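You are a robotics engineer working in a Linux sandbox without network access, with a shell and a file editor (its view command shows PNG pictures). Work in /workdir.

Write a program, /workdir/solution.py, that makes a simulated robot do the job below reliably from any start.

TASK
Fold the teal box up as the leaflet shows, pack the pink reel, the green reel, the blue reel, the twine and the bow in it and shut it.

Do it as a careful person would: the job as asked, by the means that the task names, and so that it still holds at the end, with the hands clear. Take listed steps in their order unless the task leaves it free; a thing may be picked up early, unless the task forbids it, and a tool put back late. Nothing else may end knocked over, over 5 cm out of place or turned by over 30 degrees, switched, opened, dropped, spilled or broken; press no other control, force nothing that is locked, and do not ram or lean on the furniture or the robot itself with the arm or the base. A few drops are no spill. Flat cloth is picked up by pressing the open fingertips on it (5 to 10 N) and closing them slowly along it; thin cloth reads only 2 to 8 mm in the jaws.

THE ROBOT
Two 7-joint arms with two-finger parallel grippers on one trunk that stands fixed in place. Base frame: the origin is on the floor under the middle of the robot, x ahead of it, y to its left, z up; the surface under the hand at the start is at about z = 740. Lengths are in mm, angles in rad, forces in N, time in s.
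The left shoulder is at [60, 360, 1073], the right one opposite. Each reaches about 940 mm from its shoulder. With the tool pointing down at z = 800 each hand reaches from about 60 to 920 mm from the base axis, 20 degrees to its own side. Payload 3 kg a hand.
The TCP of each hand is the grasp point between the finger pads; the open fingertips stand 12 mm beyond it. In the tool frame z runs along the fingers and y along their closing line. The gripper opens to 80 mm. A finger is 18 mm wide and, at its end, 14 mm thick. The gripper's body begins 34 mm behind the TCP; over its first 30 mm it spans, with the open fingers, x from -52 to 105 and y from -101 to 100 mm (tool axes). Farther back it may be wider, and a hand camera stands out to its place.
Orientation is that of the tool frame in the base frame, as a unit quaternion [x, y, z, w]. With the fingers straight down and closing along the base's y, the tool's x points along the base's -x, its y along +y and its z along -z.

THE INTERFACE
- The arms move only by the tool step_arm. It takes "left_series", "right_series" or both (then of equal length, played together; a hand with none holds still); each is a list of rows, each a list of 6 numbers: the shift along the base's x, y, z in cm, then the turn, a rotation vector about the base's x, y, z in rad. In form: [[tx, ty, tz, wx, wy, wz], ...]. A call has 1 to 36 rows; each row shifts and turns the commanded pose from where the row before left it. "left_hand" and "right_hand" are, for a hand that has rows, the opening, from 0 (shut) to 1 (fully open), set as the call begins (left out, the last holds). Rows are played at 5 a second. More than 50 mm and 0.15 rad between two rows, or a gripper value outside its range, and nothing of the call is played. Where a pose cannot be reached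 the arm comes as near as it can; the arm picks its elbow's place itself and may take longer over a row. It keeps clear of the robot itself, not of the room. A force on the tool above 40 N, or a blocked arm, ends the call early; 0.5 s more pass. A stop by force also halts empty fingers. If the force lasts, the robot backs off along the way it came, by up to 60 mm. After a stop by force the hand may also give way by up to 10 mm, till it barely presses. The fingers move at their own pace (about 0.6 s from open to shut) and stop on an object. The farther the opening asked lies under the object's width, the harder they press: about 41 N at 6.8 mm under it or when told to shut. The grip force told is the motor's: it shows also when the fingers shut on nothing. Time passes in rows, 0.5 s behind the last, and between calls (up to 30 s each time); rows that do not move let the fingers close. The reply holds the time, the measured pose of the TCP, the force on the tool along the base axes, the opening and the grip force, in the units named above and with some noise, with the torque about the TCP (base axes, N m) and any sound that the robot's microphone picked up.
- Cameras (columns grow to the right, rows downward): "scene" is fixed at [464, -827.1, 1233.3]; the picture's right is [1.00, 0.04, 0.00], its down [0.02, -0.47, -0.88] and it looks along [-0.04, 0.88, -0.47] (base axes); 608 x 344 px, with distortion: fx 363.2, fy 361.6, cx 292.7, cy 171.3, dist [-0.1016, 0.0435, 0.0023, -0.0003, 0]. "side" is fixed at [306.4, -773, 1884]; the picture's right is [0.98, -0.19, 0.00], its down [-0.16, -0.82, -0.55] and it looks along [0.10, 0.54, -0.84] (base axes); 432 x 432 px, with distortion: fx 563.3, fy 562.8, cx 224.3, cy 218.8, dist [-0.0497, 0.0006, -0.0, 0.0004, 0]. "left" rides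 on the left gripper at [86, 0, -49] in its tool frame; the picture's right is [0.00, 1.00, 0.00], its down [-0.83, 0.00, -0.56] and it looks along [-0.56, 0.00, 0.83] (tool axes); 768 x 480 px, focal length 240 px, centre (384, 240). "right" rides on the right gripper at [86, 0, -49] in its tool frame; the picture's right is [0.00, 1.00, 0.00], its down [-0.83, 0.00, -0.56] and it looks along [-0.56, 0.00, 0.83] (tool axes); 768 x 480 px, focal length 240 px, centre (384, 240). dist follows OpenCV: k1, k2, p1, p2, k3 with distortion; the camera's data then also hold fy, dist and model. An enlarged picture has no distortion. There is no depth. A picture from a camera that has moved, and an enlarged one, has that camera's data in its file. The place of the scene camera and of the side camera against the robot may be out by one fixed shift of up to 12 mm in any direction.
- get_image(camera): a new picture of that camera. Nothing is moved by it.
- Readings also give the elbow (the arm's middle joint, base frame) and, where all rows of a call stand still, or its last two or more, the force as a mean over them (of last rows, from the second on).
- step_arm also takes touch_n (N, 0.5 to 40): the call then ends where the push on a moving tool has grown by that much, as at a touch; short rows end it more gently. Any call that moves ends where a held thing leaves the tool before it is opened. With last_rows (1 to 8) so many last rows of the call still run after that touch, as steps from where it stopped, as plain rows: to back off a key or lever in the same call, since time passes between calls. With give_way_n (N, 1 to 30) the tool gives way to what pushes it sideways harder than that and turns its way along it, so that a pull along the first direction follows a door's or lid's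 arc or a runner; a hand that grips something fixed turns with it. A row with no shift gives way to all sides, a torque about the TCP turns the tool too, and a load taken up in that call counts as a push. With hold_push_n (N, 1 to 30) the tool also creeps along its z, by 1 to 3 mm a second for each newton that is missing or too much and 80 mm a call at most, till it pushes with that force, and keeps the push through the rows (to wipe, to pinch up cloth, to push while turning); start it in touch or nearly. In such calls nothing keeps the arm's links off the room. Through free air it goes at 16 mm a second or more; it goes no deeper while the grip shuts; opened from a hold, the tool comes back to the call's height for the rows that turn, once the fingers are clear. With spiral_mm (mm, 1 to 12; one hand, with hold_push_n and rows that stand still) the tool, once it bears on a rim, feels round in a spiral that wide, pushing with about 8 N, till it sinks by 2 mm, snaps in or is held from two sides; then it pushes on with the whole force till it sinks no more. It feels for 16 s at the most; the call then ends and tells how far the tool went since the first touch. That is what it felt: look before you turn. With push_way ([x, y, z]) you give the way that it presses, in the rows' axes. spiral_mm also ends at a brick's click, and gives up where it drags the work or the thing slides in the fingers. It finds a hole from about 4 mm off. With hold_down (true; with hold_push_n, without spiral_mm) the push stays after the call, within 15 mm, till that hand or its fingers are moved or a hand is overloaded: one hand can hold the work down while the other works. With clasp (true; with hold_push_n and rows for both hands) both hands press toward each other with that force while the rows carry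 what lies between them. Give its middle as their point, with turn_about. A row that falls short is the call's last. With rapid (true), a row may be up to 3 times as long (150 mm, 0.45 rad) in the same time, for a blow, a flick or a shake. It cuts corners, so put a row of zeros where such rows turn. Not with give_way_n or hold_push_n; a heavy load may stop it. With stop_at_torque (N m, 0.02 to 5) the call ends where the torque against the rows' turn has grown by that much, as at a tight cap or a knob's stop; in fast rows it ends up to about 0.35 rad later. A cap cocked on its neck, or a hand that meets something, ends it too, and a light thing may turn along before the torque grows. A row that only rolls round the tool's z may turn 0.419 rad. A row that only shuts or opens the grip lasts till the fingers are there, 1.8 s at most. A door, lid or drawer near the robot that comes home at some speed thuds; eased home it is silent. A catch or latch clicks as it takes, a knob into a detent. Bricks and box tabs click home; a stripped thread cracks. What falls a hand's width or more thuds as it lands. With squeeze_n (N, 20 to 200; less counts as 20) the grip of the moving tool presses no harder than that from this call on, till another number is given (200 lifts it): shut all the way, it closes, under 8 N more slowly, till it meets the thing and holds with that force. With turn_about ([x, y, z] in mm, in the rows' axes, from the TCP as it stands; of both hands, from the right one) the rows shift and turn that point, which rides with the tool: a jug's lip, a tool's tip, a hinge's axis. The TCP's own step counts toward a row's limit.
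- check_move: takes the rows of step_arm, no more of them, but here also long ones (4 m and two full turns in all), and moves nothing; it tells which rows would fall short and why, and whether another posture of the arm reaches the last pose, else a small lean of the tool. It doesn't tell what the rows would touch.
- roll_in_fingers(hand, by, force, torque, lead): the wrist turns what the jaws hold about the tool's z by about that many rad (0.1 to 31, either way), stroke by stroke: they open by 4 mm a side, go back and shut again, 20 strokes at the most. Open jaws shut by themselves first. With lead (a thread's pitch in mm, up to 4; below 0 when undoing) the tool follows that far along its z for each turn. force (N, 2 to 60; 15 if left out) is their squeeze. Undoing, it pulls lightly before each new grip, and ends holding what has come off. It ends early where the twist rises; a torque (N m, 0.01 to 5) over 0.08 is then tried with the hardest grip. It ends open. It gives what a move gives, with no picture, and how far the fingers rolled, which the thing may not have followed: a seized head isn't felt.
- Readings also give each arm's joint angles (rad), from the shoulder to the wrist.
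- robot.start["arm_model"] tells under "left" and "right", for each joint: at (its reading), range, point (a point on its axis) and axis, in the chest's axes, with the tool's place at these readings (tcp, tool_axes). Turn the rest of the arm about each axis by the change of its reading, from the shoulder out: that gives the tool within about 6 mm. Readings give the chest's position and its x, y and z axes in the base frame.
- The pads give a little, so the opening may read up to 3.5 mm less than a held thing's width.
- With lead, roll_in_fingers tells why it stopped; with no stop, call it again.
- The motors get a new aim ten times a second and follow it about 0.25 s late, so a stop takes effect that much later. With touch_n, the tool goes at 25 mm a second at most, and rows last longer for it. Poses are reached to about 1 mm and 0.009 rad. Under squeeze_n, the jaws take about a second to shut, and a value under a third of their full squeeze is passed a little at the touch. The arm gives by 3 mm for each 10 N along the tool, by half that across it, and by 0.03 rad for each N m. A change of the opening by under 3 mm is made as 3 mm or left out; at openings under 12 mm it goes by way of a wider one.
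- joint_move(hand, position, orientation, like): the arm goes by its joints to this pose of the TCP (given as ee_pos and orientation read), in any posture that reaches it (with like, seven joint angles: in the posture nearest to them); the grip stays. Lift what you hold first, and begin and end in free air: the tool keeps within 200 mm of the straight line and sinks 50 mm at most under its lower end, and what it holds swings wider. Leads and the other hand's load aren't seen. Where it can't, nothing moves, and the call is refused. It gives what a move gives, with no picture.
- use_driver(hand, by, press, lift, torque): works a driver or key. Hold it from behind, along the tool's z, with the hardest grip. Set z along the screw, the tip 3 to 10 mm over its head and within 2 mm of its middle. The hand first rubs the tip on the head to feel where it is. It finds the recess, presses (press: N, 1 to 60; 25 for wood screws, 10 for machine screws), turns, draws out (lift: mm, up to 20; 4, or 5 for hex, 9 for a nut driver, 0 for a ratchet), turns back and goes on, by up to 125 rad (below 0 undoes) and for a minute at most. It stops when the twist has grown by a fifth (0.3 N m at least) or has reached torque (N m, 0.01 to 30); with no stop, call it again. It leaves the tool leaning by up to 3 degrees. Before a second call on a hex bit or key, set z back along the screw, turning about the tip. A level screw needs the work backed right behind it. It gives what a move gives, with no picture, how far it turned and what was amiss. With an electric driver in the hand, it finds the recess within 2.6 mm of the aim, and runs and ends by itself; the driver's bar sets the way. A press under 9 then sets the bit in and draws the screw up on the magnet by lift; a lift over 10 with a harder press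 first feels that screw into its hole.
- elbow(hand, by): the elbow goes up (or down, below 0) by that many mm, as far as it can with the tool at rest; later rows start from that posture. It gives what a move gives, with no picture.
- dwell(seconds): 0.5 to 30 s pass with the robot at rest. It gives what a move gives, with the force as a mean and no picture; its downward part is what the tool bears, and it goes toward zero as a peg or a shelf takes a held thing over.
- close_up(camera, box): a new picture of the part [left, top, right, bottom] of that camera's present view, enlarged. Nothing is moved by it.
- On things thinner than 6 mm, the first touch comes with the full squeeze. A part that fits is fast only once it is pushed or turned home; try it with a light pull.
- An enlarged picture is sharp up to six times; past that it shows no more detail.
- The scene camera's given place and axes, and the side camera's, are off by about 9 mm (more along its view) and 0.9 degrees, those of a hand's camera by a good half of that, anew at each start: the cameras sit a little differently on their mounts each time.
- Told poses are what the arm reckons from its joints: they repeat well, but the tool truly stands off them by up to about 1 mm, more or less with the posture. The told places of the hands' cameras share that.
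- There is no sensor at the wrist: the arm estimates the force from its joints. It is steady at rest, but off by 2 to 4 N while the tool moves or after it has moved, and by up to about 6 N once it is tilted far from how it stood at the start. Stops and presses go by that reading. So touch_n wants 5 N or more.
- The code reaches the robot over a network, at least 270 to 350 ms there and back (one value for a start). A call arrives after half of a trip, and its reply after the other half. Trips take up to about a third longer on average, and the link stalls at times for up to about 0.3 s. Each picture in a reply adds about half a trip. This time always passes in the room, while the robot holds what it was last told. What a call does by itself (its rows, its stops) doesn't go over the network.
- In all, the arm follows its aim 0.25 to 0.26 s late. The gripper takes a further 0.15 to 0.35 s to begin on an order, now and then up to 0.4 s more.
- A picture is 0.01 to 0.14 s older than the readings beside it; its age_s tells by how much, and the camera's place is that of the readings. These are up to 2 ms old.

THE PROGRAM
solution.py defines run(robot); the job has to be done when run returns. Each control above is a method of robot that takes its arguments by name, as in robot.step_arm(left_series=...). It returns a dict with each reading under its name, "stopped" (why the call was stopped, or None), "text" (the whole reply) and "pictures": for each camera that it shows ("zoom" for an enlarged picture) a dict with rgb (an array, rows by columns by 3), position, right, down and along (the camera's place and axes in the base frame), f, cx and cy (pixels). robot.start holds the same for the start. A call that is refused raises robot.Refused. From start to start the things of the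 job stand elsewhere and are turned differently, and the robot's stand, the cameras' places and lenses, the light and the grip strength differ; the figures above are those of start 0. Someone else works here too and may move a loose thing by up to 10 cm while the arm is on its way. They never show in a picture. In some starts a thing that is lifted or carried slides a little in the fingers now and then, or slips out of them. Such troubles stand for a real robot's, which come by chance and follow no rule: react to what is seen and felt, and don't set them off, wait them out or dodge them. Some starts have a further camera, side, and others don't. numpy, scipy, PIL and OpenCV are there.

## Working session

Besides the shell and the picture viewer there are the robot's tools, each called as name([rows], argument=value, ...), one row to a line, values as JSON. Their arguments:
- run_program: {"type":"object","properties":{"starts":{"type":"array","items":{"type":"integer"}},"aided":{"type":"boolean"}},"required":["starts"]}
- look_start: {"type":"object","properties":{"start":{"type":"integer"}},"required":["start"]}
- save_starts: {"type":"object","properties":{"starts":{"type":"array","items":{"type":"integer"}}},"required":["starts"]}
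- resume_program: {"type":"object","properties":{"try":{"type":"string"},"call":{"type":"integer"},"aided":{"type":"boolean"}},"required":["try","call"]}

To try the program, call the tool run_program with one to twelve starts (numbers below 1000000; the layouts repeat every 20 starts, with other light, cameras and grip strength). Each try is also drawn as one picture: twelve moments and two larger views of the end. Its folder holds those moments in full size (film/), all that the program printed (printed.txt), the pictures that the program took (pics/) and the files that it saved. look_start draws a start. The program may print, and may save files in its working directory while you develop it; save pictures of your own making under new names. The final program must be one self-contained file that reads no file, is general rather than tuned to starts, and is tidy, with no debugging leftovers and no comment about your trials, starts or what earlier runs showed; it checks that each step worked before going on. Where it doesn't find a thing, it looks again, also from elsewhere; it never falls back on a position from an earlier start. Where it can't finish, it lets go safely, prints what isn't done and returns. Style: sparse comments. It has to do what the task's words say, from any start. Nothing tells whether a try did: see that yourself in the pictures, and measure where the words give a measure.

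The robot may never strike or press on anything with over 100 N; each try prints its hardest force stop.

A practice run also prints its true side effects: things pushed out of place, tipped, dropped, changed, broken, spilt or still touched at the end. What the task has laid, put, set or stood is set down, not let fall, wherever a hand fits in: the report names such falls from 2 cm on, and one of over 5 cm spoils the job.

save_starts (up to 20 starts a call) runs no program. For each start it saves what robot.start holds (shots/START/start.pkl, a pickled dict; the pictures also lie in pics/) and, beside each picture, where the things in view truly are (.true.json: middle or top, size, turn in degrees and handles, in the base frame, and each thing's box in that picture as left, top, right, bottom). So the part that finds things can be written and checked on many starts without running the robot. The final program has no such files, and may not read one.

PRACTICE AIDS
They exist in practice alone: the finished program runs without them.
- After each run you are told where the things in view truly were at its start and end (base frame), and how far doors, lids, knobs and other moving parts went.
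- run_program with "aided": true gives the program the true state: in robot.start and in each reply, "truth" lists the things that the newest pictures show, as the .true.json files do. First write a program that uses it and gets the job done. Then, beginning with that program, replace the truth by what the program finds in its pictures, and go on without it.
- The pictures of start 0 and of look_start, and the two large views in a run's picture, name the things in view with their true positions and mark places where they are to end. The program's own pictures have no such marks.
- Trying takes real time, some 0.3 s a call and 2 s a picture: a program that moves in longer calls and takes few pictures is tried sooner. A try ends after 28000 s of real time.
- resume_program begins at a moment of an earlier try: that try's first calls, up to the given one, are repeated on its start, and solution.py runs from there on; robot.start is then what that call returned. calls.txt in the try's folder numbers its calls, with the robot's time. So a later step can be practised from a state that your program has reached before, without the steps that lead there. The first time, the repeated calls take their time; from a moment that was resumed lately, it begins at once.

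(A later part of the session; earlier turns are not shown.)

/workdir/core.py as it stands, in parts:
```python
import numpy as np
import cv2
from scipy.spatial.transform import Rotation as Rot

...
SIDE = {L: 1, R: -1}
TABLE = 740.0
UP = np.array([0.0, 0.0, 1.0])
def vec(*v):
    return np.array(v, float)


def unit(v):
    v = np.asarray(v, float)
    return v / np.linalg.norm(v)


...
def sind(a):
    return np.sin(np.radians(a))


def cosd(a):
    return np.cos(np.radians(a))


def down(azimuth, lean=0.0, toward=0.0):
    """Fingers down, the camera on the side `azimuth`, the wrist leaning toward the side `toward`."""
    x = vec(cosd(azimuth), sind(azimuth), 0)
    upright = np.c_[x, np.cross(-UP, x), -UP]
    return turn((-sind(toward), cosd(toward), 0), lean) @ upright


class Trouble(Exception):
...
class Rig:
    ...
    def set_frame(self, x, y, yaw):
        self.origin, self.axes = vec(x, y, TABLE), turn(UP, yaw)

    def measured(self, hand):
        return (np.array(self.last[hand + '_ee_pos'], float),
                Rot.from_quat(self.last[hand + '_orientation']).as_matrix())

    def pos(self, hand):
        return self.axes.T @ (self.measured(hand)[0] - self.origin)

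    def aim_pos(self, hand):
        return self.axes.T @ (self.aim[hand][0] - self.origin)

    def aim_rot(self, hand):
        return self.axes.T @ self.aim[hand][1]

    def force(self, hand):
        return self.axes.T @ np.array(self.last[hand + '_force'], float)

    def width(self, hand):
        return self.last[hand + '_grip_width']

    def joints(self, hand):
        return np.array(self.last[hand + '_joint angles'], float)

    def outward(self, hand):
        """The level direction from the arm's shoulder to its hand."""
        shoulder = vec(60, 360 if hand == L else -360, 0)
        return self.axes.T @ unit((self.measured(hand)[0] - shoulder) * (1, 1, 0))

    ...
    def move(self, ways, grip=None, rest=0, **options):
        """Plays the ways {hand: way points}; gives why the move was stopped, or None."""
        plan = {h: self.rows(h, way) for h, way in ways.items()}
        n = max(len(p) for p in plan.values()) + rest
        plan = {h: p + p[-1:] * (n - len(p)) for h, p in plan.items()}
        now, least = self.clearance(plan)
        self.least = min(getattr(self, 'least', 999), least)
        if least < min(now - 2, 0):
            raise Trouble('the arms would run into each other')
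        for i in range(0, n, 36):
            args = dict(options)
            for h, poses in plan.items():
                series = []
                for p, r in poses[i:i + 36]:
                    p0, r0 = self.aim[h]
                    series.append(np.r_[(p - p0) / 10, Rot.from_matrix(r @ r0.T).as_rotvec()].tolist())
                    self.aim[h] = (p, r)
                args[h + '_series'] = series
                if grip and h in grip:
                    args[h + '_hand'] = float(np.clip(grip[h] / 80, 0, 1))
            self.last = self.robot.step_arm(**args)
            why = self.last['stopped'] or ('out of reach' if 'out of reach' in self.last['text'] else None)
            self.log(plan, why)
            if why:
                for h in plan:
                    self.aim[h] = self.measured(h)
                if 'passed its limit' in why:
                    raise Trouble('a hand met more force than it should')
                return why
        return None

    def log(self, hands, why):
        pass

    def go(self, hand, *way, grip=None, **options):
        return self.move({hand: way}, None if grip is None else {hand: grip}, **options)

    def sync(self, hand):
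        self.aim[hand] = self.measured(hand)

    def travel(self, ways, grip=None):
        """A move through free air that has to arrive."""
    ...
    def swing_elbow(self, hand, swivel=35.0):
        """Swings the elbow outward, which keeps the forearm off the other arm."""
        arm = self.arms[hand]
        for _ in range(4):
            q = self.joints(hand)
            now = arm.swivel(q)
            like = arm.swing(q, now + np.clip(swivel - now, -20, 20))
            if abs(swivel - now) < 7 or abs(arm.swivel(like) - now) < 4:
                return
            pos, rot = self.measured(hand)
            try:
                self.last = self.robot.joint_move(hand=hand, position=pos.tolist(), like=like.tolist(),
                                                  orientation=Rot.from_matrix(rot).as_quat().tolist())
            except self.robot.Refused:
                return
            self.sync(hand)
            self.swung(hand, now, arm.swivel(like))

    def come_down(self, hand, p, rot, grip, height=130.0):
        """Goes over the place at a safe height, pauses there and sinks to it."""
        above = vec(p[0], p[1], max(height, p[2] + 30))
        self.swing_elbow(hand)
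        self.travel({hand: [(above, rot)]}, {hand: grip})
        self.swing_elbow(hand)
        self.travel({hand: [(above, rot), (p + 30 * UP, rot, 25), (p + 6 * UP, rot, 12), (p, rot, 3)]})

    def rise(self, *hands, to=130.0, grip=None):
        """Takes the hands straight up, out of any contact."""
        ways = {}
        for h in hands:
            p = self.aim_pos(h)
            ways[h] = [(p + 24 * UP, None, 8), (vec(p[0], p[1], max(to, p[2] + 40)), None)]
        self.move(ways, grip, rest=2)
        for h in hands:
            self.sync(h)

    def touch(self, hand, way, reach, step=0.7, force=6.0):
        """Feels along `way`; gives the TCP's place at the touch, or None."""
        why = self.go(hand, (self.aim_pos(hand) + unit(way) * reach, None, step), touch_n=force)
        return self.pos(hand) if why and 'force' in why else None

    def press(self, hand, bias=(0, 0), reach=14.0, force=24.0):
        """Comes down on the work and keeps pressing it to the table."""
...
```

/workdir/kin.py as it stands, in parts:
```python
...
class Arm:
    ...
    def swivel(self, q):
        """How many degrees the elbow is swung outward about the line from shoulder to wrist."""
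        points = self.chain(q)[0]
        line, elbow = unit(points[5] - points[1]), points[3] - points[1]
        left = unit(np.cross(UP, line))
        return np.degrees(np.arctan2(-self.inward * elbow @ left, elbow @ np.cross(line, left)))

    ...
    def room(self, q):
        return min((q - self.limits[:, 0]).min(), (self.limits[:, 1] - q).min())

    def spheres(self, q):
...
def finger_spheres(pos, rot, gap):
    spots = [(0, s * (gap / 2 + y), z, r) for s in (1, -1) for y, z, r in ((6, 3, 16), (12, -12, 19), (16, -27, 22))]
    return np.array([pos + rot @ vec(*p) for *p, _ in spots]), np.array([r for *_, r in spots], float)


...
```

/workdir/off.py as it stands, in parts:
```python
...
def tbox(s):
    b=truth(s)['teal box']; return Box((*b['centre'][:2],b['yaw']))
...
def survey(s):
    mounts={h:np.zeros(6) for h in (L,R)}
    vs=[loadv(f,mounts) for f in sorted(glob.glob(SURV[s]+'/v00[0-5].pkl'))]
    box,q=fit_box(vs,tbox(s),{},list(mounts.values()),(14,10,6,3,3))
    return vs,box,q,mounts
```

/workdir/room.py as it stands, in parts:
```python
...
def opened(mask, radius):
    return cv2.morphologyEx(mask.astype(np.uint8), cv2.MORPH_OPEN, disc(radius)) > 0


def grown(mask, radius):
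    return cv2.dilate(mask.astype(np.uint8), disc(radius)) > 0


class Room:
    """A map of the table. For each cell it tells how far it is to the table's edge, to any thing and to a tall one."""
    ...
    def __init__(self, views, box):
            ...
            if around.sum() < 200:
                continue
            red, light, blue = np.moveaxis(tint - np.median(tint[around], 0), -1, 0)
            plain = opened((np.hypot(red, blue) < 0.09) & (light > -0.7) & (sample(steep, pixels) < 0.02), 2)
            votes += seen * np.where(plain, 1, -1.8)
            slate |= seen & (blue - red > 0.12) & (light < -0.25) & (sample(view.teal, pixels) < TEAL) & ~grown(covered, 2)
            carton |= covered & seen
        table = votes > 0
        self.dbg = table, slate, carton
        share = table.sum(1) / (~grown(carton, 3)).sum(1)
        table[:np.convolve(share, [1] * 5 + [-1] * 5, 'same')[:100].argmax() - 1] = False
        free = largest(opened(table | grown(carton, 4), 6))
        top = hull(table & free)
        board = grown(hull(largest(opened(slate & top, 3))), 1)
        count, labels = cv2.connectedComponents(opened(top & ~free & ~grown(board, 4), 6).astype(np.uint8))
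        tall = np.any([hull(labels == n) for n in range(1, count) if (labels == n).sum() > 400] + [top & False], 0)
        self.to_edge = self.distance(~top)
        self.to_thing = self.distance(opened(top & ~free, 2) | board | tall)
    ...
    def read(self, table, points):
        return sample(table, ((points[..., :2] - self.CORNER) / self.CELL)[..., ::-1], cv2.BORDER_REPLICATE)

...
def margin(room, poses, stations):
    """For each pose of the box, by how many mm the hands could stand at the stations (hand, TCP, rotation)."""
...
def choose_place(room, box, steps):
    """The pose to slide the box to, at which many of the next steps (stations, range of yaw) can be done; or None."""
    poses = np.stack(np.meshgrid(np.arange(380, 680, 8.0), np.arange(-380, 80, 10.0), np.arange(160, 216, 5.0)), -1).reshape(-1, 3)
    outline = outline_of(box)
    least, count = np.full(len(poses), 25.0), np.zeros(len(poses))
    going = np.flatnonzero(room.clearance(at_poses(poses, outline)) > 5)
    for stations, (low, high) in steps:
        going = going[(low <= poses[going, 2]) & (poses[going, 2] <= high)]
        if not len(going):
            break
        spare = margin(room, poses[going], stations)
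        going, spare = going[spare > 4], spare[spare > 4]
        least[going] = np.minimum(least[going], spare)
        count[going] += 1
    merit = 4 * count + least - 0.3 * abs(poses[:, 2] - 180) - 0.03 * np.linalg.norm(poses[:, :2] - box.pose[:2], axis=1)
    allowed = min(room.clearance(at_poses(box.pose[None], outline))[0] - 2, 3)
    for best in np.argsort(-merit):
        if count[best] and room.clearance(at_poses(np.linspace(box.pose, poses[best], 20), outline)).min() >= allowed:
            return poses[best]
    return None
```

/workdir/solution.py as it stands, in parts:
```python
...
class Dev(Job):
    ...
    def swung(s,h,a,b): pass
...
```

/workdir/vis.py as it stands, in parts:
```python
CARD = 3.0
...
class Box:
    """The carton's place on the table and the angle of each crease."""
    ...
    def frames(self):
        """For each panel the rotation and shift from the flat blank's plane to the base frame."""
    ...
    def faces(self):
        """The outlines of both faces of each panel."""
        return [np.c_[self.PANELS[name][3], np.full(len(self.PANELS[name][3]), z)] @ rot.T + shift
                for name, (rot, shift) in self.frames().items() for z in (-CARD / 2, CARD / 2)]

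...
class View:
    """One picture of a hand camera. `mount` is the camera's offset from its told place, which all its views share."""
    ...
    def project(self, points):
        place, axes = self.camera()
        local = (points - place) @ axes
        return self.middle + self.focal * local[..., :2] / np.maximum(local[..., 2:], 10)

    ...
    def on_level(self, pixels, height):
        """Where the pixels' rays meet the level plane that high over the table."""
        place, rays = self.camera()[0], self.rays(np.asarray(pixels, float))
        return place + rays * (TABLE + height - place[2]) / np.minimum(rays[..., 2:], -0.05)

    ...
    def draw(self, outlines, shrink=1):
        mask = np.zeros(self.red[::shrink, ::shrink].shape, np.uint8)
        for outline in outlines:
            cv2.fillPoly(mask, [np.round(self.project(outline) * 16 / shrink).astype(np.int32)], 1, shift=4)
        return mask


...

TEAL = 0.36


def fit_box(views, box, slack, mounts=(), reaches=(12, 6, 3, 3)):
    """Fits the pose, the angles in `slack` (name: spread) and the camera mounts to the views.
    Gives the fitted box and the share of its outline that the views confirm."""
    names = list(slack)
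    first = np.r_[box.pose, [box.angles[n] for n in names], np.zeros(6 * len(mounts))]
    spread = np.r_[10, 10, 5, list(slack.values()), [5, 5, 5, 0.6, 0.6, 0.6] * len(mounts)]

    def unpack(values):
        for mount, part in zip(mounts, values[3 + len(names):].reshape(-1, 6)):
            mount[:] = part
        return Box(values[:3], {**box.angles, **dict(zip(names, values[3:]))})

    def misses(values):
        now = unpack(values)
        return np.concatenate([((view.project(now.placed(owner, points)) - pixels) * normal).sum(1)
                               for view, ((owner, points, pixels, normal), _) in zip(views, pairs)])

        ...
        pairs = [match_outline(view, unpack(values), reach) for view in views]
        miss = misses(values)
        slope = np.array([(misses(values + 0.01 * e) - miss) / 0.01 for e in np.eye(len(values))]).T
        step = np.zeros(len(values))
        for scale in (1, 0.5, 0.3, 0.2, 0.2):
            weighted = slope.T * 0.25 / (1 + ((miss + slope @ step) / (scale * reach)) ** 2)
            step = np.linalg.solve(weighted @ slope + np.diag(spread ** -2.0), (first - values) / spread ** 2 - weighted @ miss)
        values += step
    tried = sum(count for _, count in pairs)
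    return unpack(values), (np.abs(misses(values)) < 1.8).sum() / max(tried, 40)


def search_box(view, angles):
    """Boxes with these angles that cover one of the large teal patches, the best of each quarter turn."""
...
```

View /workdir/pics/m.png

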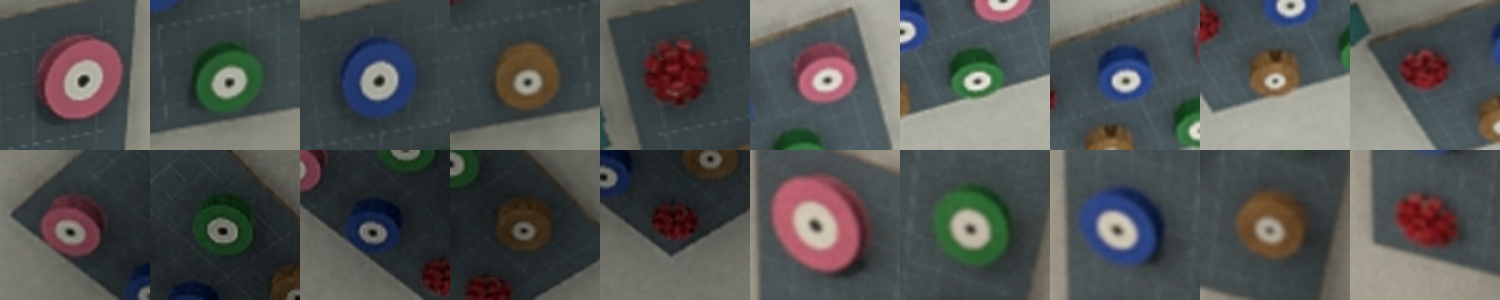

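```bash
cd /workdir && python3 - <<'EOF'
s=open('core.py').read()
s=s.replace("        self.least = min(getattr(self, 'least', 999), least)\n","")
s=s.replace("            self.log(plan, why)\n","").replace("    def log(self, hands, why):\n        pass\n\n","")
s=s.replace("            self.swung(hand, now, arm.swivel(like))\n","")
a=s.index("    def come_down("); b=s.index("    def rise(")
s=s[:a]+'''    def hover(self, hand, p, rot, grip, height):
        """Goes over the place at a safe height."""
        self.swing_elbow(hand)
        self.travel({hand: [(vec(p[0], p[1], height), rot)]}, {hand: grip})
        self.swing_elbow(hand)

    def sink(self, hand, p, rot):
        above = vec(p[0], p[1], self.aim_pos(hand)[2])
        self.travel({hand: [(above, rot), (p + 30 * UP, rot, 25), (p + 6 * UP, rot, 12), (p, rot, 3)]})

'''+s[b:]
open('core.py','w').write(s)

s=open('vis.py').read()
s=s.replace("""    Gives the fitted box and the share of its outline that the views confirm.\"\"\"""","""    Gives the fitted box, and how many points of its outline the views confirm and how many they don't.\"\"\"""")
s=s.replace("""    tried = sum(count for _, count in pairs)
    return unpack(values), (np.abs(misses(values)) < 1.8).sum() / max(tried, 40)
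""","""    good = (np.abs(misses(values)) < 1.8).sum()
    return Fit(unpack(values), good, sum(count for _, count in pairs) - good)
""")
s=s.replace("""Gives the fitted box, and how many""","""Gives the box, and how many""")
s=s.replace("TEAL = 0.36\n","""TEAL = 0.36


class Fit(namedtuple('Fit', 'box good bad')):
    @property
    def score(self):
        return self.good - self.bad

    @property
    def sound(self):
        return self.good >= 20 and self.good > 1.5 * self.bad
""")
s+='''

HUES = {'pink reel': (-21, 10), 'green reel': (133, 22), 'blue reel': (225, 12), 'twine': (31, 7), 'bow': (0, 9)}
THING_WIDTH, THING_HEIGHT = 44.0, 19.0


def find_thing(view, white, name, floor):
    """The middles of the patches in the view that have this thing's colour and size, if it stands on that height."""
    hue, saturation, _ = cv2.split(cv2.cvtColor(view.rgb / white, cv2.COLOR_RGB2HSV))
    middle, spread = HUES[name]
    mask = (abs((hue - middle + 180) % 360 - 180) < spread) & (saturation > 0.33) & (view.open > 0)
    mask = opened(~opened(~mask, 1), 2)
    ring = np.array([(cosd(a), sind(a), z) for a in range(0, 360, 15) for z in (-1, 1)]) * (THING_WIDTH, THING_WIDTH, THING_HEIGHT) / 2

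    def extent(pixels):
        flat = view.on_level(pixels, floor + THING_HEIGHT / 2)[:, :2].astype(np.float32)
        centre, sides, _ = cv2.minAreaRect(flat)
        return vec(*centre, TABLE + floor + THING_HEIGHT / 2), np.sort(sides)

    found = []
    for contour in cv2.findContours(mask.astype(np.uint8), cv2.RETR_EXTERNAL, cv2.CHAIN_APPROX_NONE)[0]:
        centre, sides = extent(contour[:, 0])
        drawn, expected = extent(view.project(centre + ring))
        if (0.62 * expected < sides).all() and (sides < 1.25 * expected).all():
            found.append((np.abs(sides - expected).sum(), 2 * centre - drawn))
    return [centre for _, centre in sorted(found, key=lambda item: item[0])]
'''
open('vis.py','w').write(s)
s=open('core.py').read()
s=s.replace("import numpy as np\nimport cv2\n","from collections import namedtuple\n\nimport cv2\nimport numpy as np\n")
open('core.py','w').write(s)
s=open('room.py').read()
s=s.replace("np.full(len(poses), 25.0)","np.full(len(poses), 18.0)").replace("merit = 4 * count","merit = 5 * count").replace("        self.dbg = table, slate, carton\n","")
open('room.py','w').write(s)
s=open('off.py').read()
s=s.replace("box,q=fit_box(vs,tbox(s),{},list(mounts.values()),(14,10,6,3,3))","f=fit_box(vs,tbox(s),{},list(mounts.values()),(14,10,6,3,3)); box,q=f.box,f.good/(f.good+f.bad)")
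open('off.py','w').write(s)
EOF
cat > job.py <<'EOF'


HOVER, HIGH = 130.0, 350.0
TIP, FINGER, FINGER_HALF = 12.0, 13.0, 8.5


def other(hand):
    return R if hand == L else L


class Job(Rig):
    """The rig with what it has seen. Its work frame is the box's: x toward the robot, y from the front wall to the lid."""

    def __init__(self, robot):
        super().__init__(robot)
        self.mounts = {h: np.zeros(6) for h in (L, R)}
        self.white = {}
        self.box, self.room, self.holding = Box(), None, None

    def view(self, hand):
        picture = self.robot.get_image(camera=hand)['pictures'][hand]
        parts = [finger_spheres(*self.measured(h), self.width(h)) for h in (L, R)]
        parts.append(self.arms[other(hand)].spheres(self.joints(other(hand))))
        return View(picture, self.mounts[hand], [np.concatenate(column) for column in zip(*parts)])

    def within_reach(self, hand, p, radius=760):
        shoulder = self.axes.T @ (vec(60, 360 * SIDE[hand], 0) - self.origin) * (1, 1, 0) + p[2] * UP
        return shoulder + unit(p - shoulder) * np.clip(np.linalg.norm(p - shoulder), 360, radius)

    def take(self, box):
        self.box = box
        box.pose[2] %= 360
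        self.set_frame(*box.pose)

    def slack(self):
        """By how many degrees each crease may stand off its last known angle."""
        return {name: 4.0 if abs(angle) > 3 else 0.7 for name, angle in self.box.angles.items()}

    def look_over(self, ahead=370):
        """Both cameras' views of the whole work place, from high up."""
        self.set_frame(0, 0, 180)
        self.travel({h: [(vec(*self.pos(h)[:2], HIGH), None), (vec(-ahead, -200 * SIDE[h], HIGH), down(0))] for h in (L, R)},
                    {L: 80, R: 80})
        return [self.view(h) for h in (L, R)]

    def find_box(self):
        """Looks for the box all over the table; gives the views that show it."""
        for ahead in (370, 470, 570):
            views = self.look_over(ahead)
            guesses = [box for view in views for box in search_box(view, self.box.angles)]
            fits = [fit_box(views, box, self.slack() if self.room else {}, reaches=(14, 10, 6, 4)) for box in guesses]
            best = max(fits, key=lambda fit: fit.good, default=None)
            if best and best.good > 0.6 * best.bad + 20:
                self.box = best.box
                return views
        raise Trouble('the box was not found')

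    def survey(self):
        """Looks at the flat blank from three sides with each camera, which tells how the cameras sit, and maps the table."""
        views = self.find_box()
        middle = -(self.box.frames()['back'][0] @ vec(0, 70, 0))[:2] - self.box.pose[:2]
        self.travel({h: [(vec(-400, -430 * SIDE[h], HIGH), down(-90 * SIDE[h]))] for h in (L, R)})
        for hand in (L, R):
            s = SIDE[hand]
            self.swing_elbow(hand)
            home = self.aim_pos(hand), self.aim_rot(hand)
            for azimuth, shift, height in ((180, (-50, -30 * s), 310), (90, (20, -130 * s), 190)):
                x, y = middle + shift
                spot = self.within_reach(hand, vec(x, s * min(s * y, 170), height), 700)
                self.travel({hand: [(vec(*spot[:2], 310), down(-s * azimuth)), (spot, None)]})
                views.append(self.view(hand))
            self.travel({hand: [(vec(*spot[:2], 310), None), home]})
        fit = fit_box(views, self.box, {}, list(self.mounts.values()), (14, 10, 6, 3, 3))
        if fit.good < 8 * fit.bad:
            raise Trouble('the views of the flat box do not agree')
        self.take(fit.box)
        self.room = Room(views, self.box)
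        for hand, view in zip((L, R), views[-3::2]):
            drawn = view.draw(self.box.faces())
            self.white[hand] = np.median(view.rgb[grown(drawn, 22) & ~grown(drawn, 8) & (view.open > 0)], 0)

    def look(self, hand, *guesses):
        """Takes the box's place and angles from one picture. Each guess holds angles that may have come about."""
        view = self.view(hand)
        fits = [fit_box([view], Box(self.box.pose, {**self.box.angles, **guess}), {**self.slack(), **dict.fromkeys(guess, 10.0)})
                for guess in guesses or [{}]]
        best = max(fits, key=lambda fit: fit.score + 4 * (fit is fits[0]))
        if not best.sound or np.linalg.norm(best.box.pose[:2] - self.box.pose[:2]) > 18:
            raise Trouble('the box is not where it was')
        self.take(best.box)
        return view

    def stand_by(self, hand, y):
        """Takes the idle hand to its own side, at least as far as y."""
        if (self.aim_pos(hand)[1] - y) * SIDE[hand] > 0:
            self.travel({hand: [(self.within_reach(hand, vec(0, y, 190)), down(-90 * SIDE[hand]))]})

    def come_down(self, hand, p, rot, grip, height=HOVER):
        """Looks at the box from over a place, then sinks to it."""
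        self.hover(hand, p, rot, grip, height)
        self.look(hand)
        self.sink(hand, p, rot)

    def hold(self, hand, tcp, rot, bias=(0, 0), force=24, gap=80):
        """Presses the box to the table with the open fingertips until `release`."""
        if self.holding == (hand, *tcp):
            return
        self.release()
        if self.pos(other(hand))[2] > 100:
            self.stand_by(other(hand), tcp[1] + 230 * SIDE[hand])
        self.come_down(hand, tcp + 7 * UP, rot, gap)
        self.press(hand, bias, force=force)
        self.holding = (hand, *tcp)

    def release(self):
        if self.holding:
            hand, self.holding = self.holding[0], None
            self.rise(hand)

    def slide(self, pose):
        """Drags the box over the table with the fingertips on its lid or base."""
        self.release()
        rot, ends = down(0), np.array([self.box.pose, pose])
        spots = [vec(-45, 185, CARD + TIP)] + [vec(-45, 0, CARD + TIP)] * (abs(self.box.angles['front']) < 5)
        spot = max(spots, key=lambda p: min(margin(self.room, ends, [(R, p, rot)]).min(), 10))
        self.stand_by(L, spot[1] - 330)
        self.come_down(R, spot + 7 * UP, rot, 80)
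        touched = self.touch(R, -UP, 14, step=1.0)
        if touched is None:
            raise Trouble('the box was not felt')
        self.take(Box(pose, self.box.angles))
        self.go(R, (touched, rot, 10), rest=2, hold_push_n=10, push_way=[0, 0, -1])
        self.rise(R)
        self.look(R)

    def let_go(self):
        """Takes both hands up and out of whatever they touch."""
        self.holding = None
        for hand in (L, R) if self.pos(L)[2] > self.pos(R)[2] else (R, L):
            self.sync(hand)
            if self.pos(hand)[2] < 260:
                back = self.aim_pos(hand) - 25 * self.aim_rot(hand)[:, 2]
                self.go(hand, (back, None, 6), (vec(*back[:2], max(back[2] + 30, 190)), None), rest=2)
                self.sync(hand)
EOF
cat > steps.py <<'EOF'


def station(hand, x, y, z, *attitude):
    return hand, vec(x, y, z), down(*attitude)


def tcp_for(rot, point, way):
    """The TCP that puts the foot of the shut fingers' back that faces `way` at `point`."""
    side = np.sign(rot[:, 1] @ way)
    return point - rot @ vec(0, side * FINGER, TIP) + FINGER_HALF * abs(rot[2, 0]) * UP


def grip_edge(job, hand, rot, edge, out):
    """Sets the back of the shut fingers against a flat panel's edge, just over the table; gives the TCP there."""
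    start = tcp_for(rot, edge + 7 * out, -out)
    job.sink(hand, start + 4 * UP, rot)
    floor = job.touch(hand, -UP, 13, step=0.4)
    if floor is None:
        raise Trouble('the table was not felt')
    start[2] = floor[2] + 1.5
    job.go(hand, (start + 1.5 * UP, rot, 1.5), (start - out, rot, 0.6))
    hit = job.touch(hand, -out, 14, step=0.5, force=5)
    if hit is None:
        raise Trouble("the card's edge was not felt")
    return vec(hit[0], hit[1], floor[2] + 0.3 - 0.7 * out @ job.outward(hand))


def fold_up(job, hand, rot, name, hinge, out, width, over, times):
    """Lifts a flat panel by its edge, then bends it on to `over` degrees with the fingertip."""
    def by_edge(a):
        return pivot + (width - 4 - 0.1 * a) * cosd(a) * out + width * sind(a) * UP

    def by_face(a):
        if a <= 90:
            reach, height = width * cosd(a) + CARD / 2 * sind(a) - 3, max(5.0, width * sind(a) - 11)
        else:
            r = min((width - 12) / sind(a), width - 7)
            reach, height = r * cosd(a) - 1.5 * sind(a), r * sind(a) + CARD / 2 + 1.5 * cosd(a)
        return pivot + reach * out + height * UP

    pivot = tcp_for(rot, hinge, -out) + 0.8 * UP
    clear = pivot + (width + 7) * out
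    job.hover(hand, clear, rot, 0, HOVER)
    job.look(hand)
    if job.box.angles[name] < 14:
        foot = grip_edge(job, hand, rot, hinge + width * out, out)
        pivot = foot - width * out
        job.go(hand, (foot + out, rot, 1), (by_edge(0), rot, 1.7), rest=2)
        job.go(hand, *[(by_edge(a), rot, 3) for a in range(5, 51, 5)], rest=2)
        job.go(hand, *[(by_edge(a) + (50 - a) / 3 * out, rot, 6) for a in (40, 30, 20)], (foot + 5 * out + 5 * UP, rot, 4))
    else:
        job.sink(hand, clear + 5 * UP, rot)
    there = [(by_face(a), rot, 6) for a in range(90, over - 4, 10)] + [(by_face(over), rot, 3)] * 2
    back = [(by_face(a), rot, 8) for a in range(over - 10, 65, -10)]
    job.go(hand, *[(by_face(a), rot, 4) for a in range(20, 90, 10)], *there)
    job.go(hand, *(back + there) * (times - 1), *back, (by_face(70) + 12 * out, rot, 6))
    job.rise(hand)


def nudge_side(job, s):
    """Presses a side that has sagged upright again."""
    rot, start = down(-90, 12, -90), vec(130 * s, -60, 37 + TIP)
    job.come_down(L, start, rot, 0)
    job.go(L, (start - vec(30 * s, 0, 0), rot, 5), rest=2)
    job.go(L, (start, rot, 5))
    job.rise(L)


class Step:
    """One step of the job: where the hands stand for it, at which yaws of the box it can be done, and the doing."""

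    name, stations, yaws = '', [], (160, 205)

    def do(self, job):
        """Gives whether the step is seen to be done."""
        raise NotImplementedError


class Side(Step):
    yaws = (160, 188)

    def __init__(self, s):
        self.s, self.name = s, 'the near side' if s > 0 else 'the far side'
        self.hand = L if s > 0 else R
        self.stations = [station(other(self.hand), -31 * s, 56 * s, 15, 90 * s, 3, 90 * s),
                         station(self.hand, 154 * s, -58 * s, 12, -90 * s)]

    def do(self, job):
        s, name = self.s, ('side', self.s)
        job.hold(*self.stations[0], bias=(1.5 * s, 0), gap=80 if s > 0 else 62)
        fold_up(job, self.hand, self.stations[1][2], name, vec(86.5 * s, -58 * s, 0), vec(s, 0, 0), 47, 166, 2)
        job.look(self.hand, {name: 86, ('front ear', s): -33, ('back ear', s): -33}, {name: 5}, {name: 30}, {name: 55})
        return job.box.angles[name] > 76


class Ear(Step):
    def __init__(self, s, end):
        self.s, self.end = s, end
        self.crease = ('back ear' if end > 0 else 'front ear', s)
        self.name = 'the %s %s' % ('near' if s > 0 else 'far', self.crease[0])
        self.hand = R if end > 0 else L
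        self.yaws = (160, 215 if s > 0 else 205)
        self.stations = [station(L, 0, -79, 64.5, -90, 10, -90) if end > 0 else station(R, 15, 150, 15, 0),
                         station(self.hand, 142 * s, 118 * end, 42, 90 * end, 12, 90 * end)]

    def do(self, job):
        s, end, hand, rot, over = self.s, self.end, self.hand, self.stations[1][2], 170

        def spot(a):
            height = 45 - 12 * min(a, 120) / 120
            hinge = vec(s * (86.5 + height * sind(1.5 if end > 0 else 8)), 78 * end, 0)
            along, face = vec(-s * sind(a), end * cosd(a), 0), vec(s * cosd(a), end * sind(a), 0)
            reach = CARD / 2 + FINGER * abs(cosd(a)) + FINGER_HALF * abs(sind(a))
            return hinge + 40 * along + reach * face + (30 + TIP) * UP

        job.hold(*self.stations[0])
        job.come_down(hand, spot(0) + vec(40 * s, 0, 0), rot, 0)
        back = [(spot(a), rot, 8) for a in range(over - 15, 80, -15)]
        there = [(spot(over), rot, 4)] * 2
        job.go(hand, *[(spot(a), rot, 6) for a in range(0, over, 15)], *there)
        job.go(hand, *back, *back[::-1], *there, *back, (spot(70), rot, 8))
        job.rise(hand)
        job.look(hand, {self.crease: 94}, {self.crease: -30}, {self.crease: 10})
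        return job.box.angles[self.crease] > 70


class Front(Step):
    """Raises the front wall, rolls the inner wall over the ears and presses its tabs home."""

    name, yaws, X = 'the front wall', (163, 205), -25
    stations = [station(R, 40, 92, 15, 0), station(L, X, -202, 12, 180), station(L, X, -240, 48, 180),
                *[station(L, 130 * s, -60, 49, -90, 12, -90) for s in (1, -1)]]

    def do(self, job):
        job.hold(*self.stations[0], bias=(0, -1), force=20)
        if job.box.angles['front'] < 10:
            self.lift(job)
        for s in (1, -1):
            nudge_side(job, s)
        self.roll(job)
        locked = self.lock(job)
        job.rise(L)
        job.look(L, {'front': 90, 'top': 82, 'inner': 97}, {'front': 50, 'top': 50, 'inner': 40})
        return locked

    def lift(self, job):
        out, rot = vec(0, -1, 0), down(180)
        job.hover(L, self.stations[1][1], rot, 0, HOVER)
        job.look(L)
        foot = grip_edge(job, L, rot, vec(self.X, -181, 0), out)
        pivot = foot - 100.5 * out

        def by_edge(a):
            return pivot + (97.5 - 0.07 * a) * cosd(a) * out + (100.5 - 0.07 * a) * sind(a) * UP

        job.go(L, (foot + out, rot, 1), (by_edge(0), rot, 2.5), rest=2)
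        job.go(L, *[(by_edge(a), rot, 4) for a in range(5, 61, 5)], rest=2)
        job.go(L, *[(by_edge(a) + (60 - a) / 2 * out, rot, 8) for a in (50, 40, 30, 20)])
        job.rise(L)
        job.look(L, {'front': 23, 'top': 4, 'inner': 4}, {'front': 3})
        if job.box.angles['front'] < 14:
            raise Trouble('the front wall did not rise')

    def roll(self, job):
        rot = down(180)

        def at(y, z):
            return vec(self.X, y - 25 - FINGER, z + TIP), rot, 4

        def up(a):
            return -81.5 - 100.5 * cosd(a) - 1.5 * sind(a), 1.5 + 100.5 * sind(a) - 1.5 * cosd(a) - (12 - 7 * (a - 30) / 60)

        def over(a):
            r = 48 - 13 * a / 70
            return -82 + r * sind(a) - 1.5 * cosd(a), 48.5 + r * cosd(a) + 5 * sind(a)

        job.come_down(L, at(-185, 36)[0], rot, 50)
        way = [up(a) for a in range(25, 91, 5)] + [over(a) for a in range(10, 71, 10)] + [(-42, 61), (-38, 54), (-35, 46), (-33, 38)]
        job.go(L, *[at(*p) for p in way], rest=2)

    def lock(self, job):
        """Gives whether the tabs clicked home."""
        rot, heard = down(180), ''
        for gap, z in ((42, 32), (36, 24), (33, 18), (26, 14), (21, 9)):
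            job.go(L, (vec(self.X, -84 + gap / 2, z + TIP), rot, 4), grip=gap, rest=1)
        p = vec(self.X, -76, 21)
        try:
            job.go(L, (p, rot, 4), grip=0, rest=5)
            for _ in range(5):
                job.go(L, (p, down(180, 6, 90)), (p, down(180, 4, -90)), rest=3)
                heard += job.last['text']
                if job.width(L) < 11.5:
                    break
            for lean in (4, 8, -4, 8, -4, 9, -4, 10):
                if heard.count('click') < 2:
                    job.go(L, (vec(self.X, -78, 16), down(180, lean, 90), 2), rest=3)
                    heard += job.last['text']
        finally:
            job.go(L, (vec(self.X, -78, 22), rot, 3), grip=30, rest=3)
        return heard.count('click') >= 2


class Flap(Step):
    name, yaws = 'the flap', (160, 186)
    stations = [station(L, 15, 135, 15, 0), station(R, -52, 339, 12, 180, 15, 180)]

    def do(self, job):
        job.hold(*self.stations[0], bias=(0, 1.5))
        fold_up(job, R, self.stations[1][2], 'flap', vec(-52, 282.5, 0), vec(0, 1, 0), 38, 100, 1)
        job.look(R, {'flap': 52}, {'flap': 5})
        return job.box.angles['flap'] > 35


class Wing(Step):
    def __init__(self, s):
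        self.s, self.name = s, 'the near wing' if s > 0 else 'the far wing'
        self.yaws = (165, 215) if s > 0 else (170, 200)
        self.stations = [station(L, 0, 146, 17, -90, 20, -90), station(R, 141 * s, 248, 12, 90)]

    def do(self, job):
        s, name = self.s, ('wing', self.s)
        job.hold(*self.stations[0], gap=70)
        fold_up(job, R, down(90), name, vec(84 * s, 248, 0), vec(s, 0, 0), 36.4, 176, 2)
        job.look(R, {name: 95}, {name: 5}, {name: 30}, {name: 60})
        return job.box.angles[name] > 80


class BackWall(Step):
    """Creases the back wall by carrying the lid up by its flap."""

    name, yaws = 'the back wall', (165, 195)
    stations = [station(L, 0, -78, 65, -90, 25, -90), station(R, 0, 290, 22, 180, 20, 90),
                station(R, 0, 82, 220, 180, 39, -90), station(R, 0, 290, 110, 180, 30, 90)]

    def do(self, job):
        def at(a, shift=0.0, step=8):
            rot = down(180, np.interp(a, (0, 25, 85), (-20, -5, 39)), -90)
            reach = np.interp(a, (0, 20), (199.5, 197.5))
            return vec(0, 81.5 + reach * cosd(a), 1.5 + reach * sind(a)) + rot @ vec(0, shift, -27), rot, step

        job.release()
        job.stand_by(L, -150)
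        first, rot, _ = at(0, 5)
        job.come_down(R, first + 3 * UP, rot, 36)
        try:
            job.go(R, at(0, step=1.5), grip=0, rest=4)
            job.hold(*self.stations[0], force=18)
            job.go(R, *[at(a) for a in range(4, 86, 3)], rest=1)
            job.go(R, *[at(a, step=14) for a in range(81, 36, -4)], rest=1)
        finally:
            job.go(R, (job.aim_pos(R), None), grip=40, rest=4)
        job.go(R, (job.aim_pos(R) + job.aim_rot(R) @ vec(0, 0, -70), None, 10))
        job.release()
        job.box.angles.update(back=32, lid=4)
        job.hover(L, vec(0, -20, 0), down(-90), 80, 200)
        job.look(L, {'back': 32, 'lid': 4}, {'back': 2, 'lid': 2})
        return job.box.angles['back'] > 18
EOF
cat > main.py <<'EOF'


def steps():
    return [Side(1), Side(-1), Ear(1, -1), Ear(-1, -1), Front(), Ear(-1, 1), Ear(1, 1), Flap(), Wing(-1), Wing(1), BackWall()]


def make_room(job, todo):
    """Slides the box to where the next step can be done, unless it lies there."""
    for _ in range(3):
        step, pose = todo[0], job.box.pose
        if step.yaws[0] - 2 <= pose[2] <= step.yaws[1] + 2 and margin(job.room, pose[None], step.stations)[0] > 0:
            return
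        place = choose_place(job.room, job.box, [(step.stations, step.yaws) for step in todo])
        if place is None:
            break
        job.slide(place)
    raise Trouble('there is no room')


def attempt(job, todo):
    """Does the first of the steps, with a fresh look after each mishap."""
    reason = 'it did not stay'
    for _ in range(4):
        try:
            make_room(job, todo)
            if todo[0].do(job):
                return
        except Trouble as trouble:
            reason = trouble
            job.let_go()
            job.find_box()
            job.take(job.box)
    raise Trouble(reason)
EOF
cat > dev.py <<'EOF'


# ---- development helpers
import traceback, pickle
SHORT={'right side':('side',1),'left side':('side',-1),'right front ear':('front ear',1),'left front ear':('front ear',-1),'right back ear':('back ear',1),'left back ear':('back ear',-1),'front wall':'front','wall top':'top','inner wall':'inner','back wall':'back','lid':'lid','right lid wing':('wing',1),'left lid wing':('wing',-1),'lid flap':'flap'}
def sn(k): return k if isinstance(k,str) else ''.join(w[0] for w in k[0].split())+('+' if k[1]>0 else '-')
LOG=open('log.txt','w')
def log(*a): print(*a,file=LOG,flush=True)
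def f1(v): return str(np.round(v,1).tolist()).replace(' ','')
class Dev(Job):
    n=0; T=None; calls=0
    def view(s,hand):
        r=s.robot.get_image(camera=hand); picture=r['pictures'][hand]
        parts = [finger_spheres(*s.measured(h), s.width(h)) for h in (L, R)]+[s.arms[other(hand)].spheres(s.joints(other(hand)))]
        sph=[np.concatenate(column) for column in zip(*parts)]; s.T=r.get('truth')
        pickle.dump((hand,{k:v for k,v in picture.items() if k!='rgb'},cv2.imencode('.png',picture['rgb'])[1],sph,s.T,s.box.pose.copy(),dict(s.box.angles),s.mounts[hand].copy(),s.white.get(hand)),open(f'v{s.n:03d}.pkl','wb')); s.n+=1
        return View(picture,s.mounts[hand],sph)
    def look(s,hand,*g):
        old=s.box.pose.copy()
        try: return super().look(hand,*g)
        finally:
            o=f"  look v{s.n-1} {hand[0]} moved{f1(s.box.pose-old)}"
            for t in s.T or []:
                if t['name']=='teal box': o+=' err'+f1([*(s.axes.T@(s.origin-t['centre']))[:2],(s.box.pose[2]-t['yaw']+180)%360-180])
            for t in s.T or []:
                k=SHORT.get(t['name'][9:])
                if k and 'now' in t and max(abs(t['now']),abs(s.box.angles[k]))>1.5: o+=f" {sn(k)}={t['now']:.0f}/{s.box.angles[k]:.0f}"
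            log(o)
    def move(s,ways,grip=None,rest=0,**o):
        why='EXC'
        try:
            why=super().move(ways,grip,rest,**o); return why
        finally:
            ex=[l[:100] for l in s.last['text'].split('\n') if not l.startswith(('stops so far','time','left_','right_','chest','left joints','right joints','stopped'))]
            m=f"    t{s.last['time']:.0f} {traceback.extract_stack()[-3].name}"
            for h in (L,R):
                if h in ways or s.pos(h)[2]<100: m+=f" {h[0].upper() if h in ways else h[0]}{f1(s.pos(h))} e{f1(s.pos(h)-s.aim_pos(h))} F{f1(s.force(h))} g{s.width(h):.0f}"
            log(m,('touch' if why and 'as much as was asked' in why else (s.last['stopped'] or why or '')[:150]),*ex)
    def slide(s,pose):
        log(' SLIDE',f1(s.box.pose),f1(pose)); super().slide(pose)
    def let_go(s):
        import sys
        e=sys.exc_info(); m=f"! t{s.last['time']:.0f} {e[1]} @"+'/'.join(f.name for f in traceback.extract_tb(e[2])[1:4]); log(m); print(m); super().let_go()
    def save(s,tag):
        pickle.dump((s.box.pose,s.box.angles,s.mounts,s.white,s.room.__dict__,s.holding,s.aim),open(f'state_{tag}.pkl','wb'))
    def load(s,path):
        pose,ang,s.mounts,s.white,d,s.holding,s.aim=pickle.load(open(path,'rb')); s.room=Room.__new__(Room); s.room.__dict__=d; s.take(Box(pose,ang))
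def work(g,todo,n0=0):
    for k in range(len(todo)):
        g.save(n0+k); log('STEP',n0+k,todo[k].name,'t%.0f'%g.last['time'],f1(g.box.pose)); attempt(g,todo[k:])
def run(robot):
    g=Dev(robot)
    try: main(g); print('DONE t%.0f'%g.last['time'])
    except Trouble as e: print('TROUBLE',e,'t%.0f'%g.last['time'],traceback.format_exc().split('\n')[-8:-3:2])
EOF
cat > e.py <<'EOF'
def main(g):
    g.survey(); work(g,steps())
EOF
cat > mk.sh <<'EOF'
#!/bin/bash
cat core.py kin.py vis.py room.py job.py steps.py pack.py main.py dev.py e.py > solution.py; python3 -c "import solution" ; rm -f log.txt
EOF
touch pack.py; ./mk.sh
```

```text
(no output)
```

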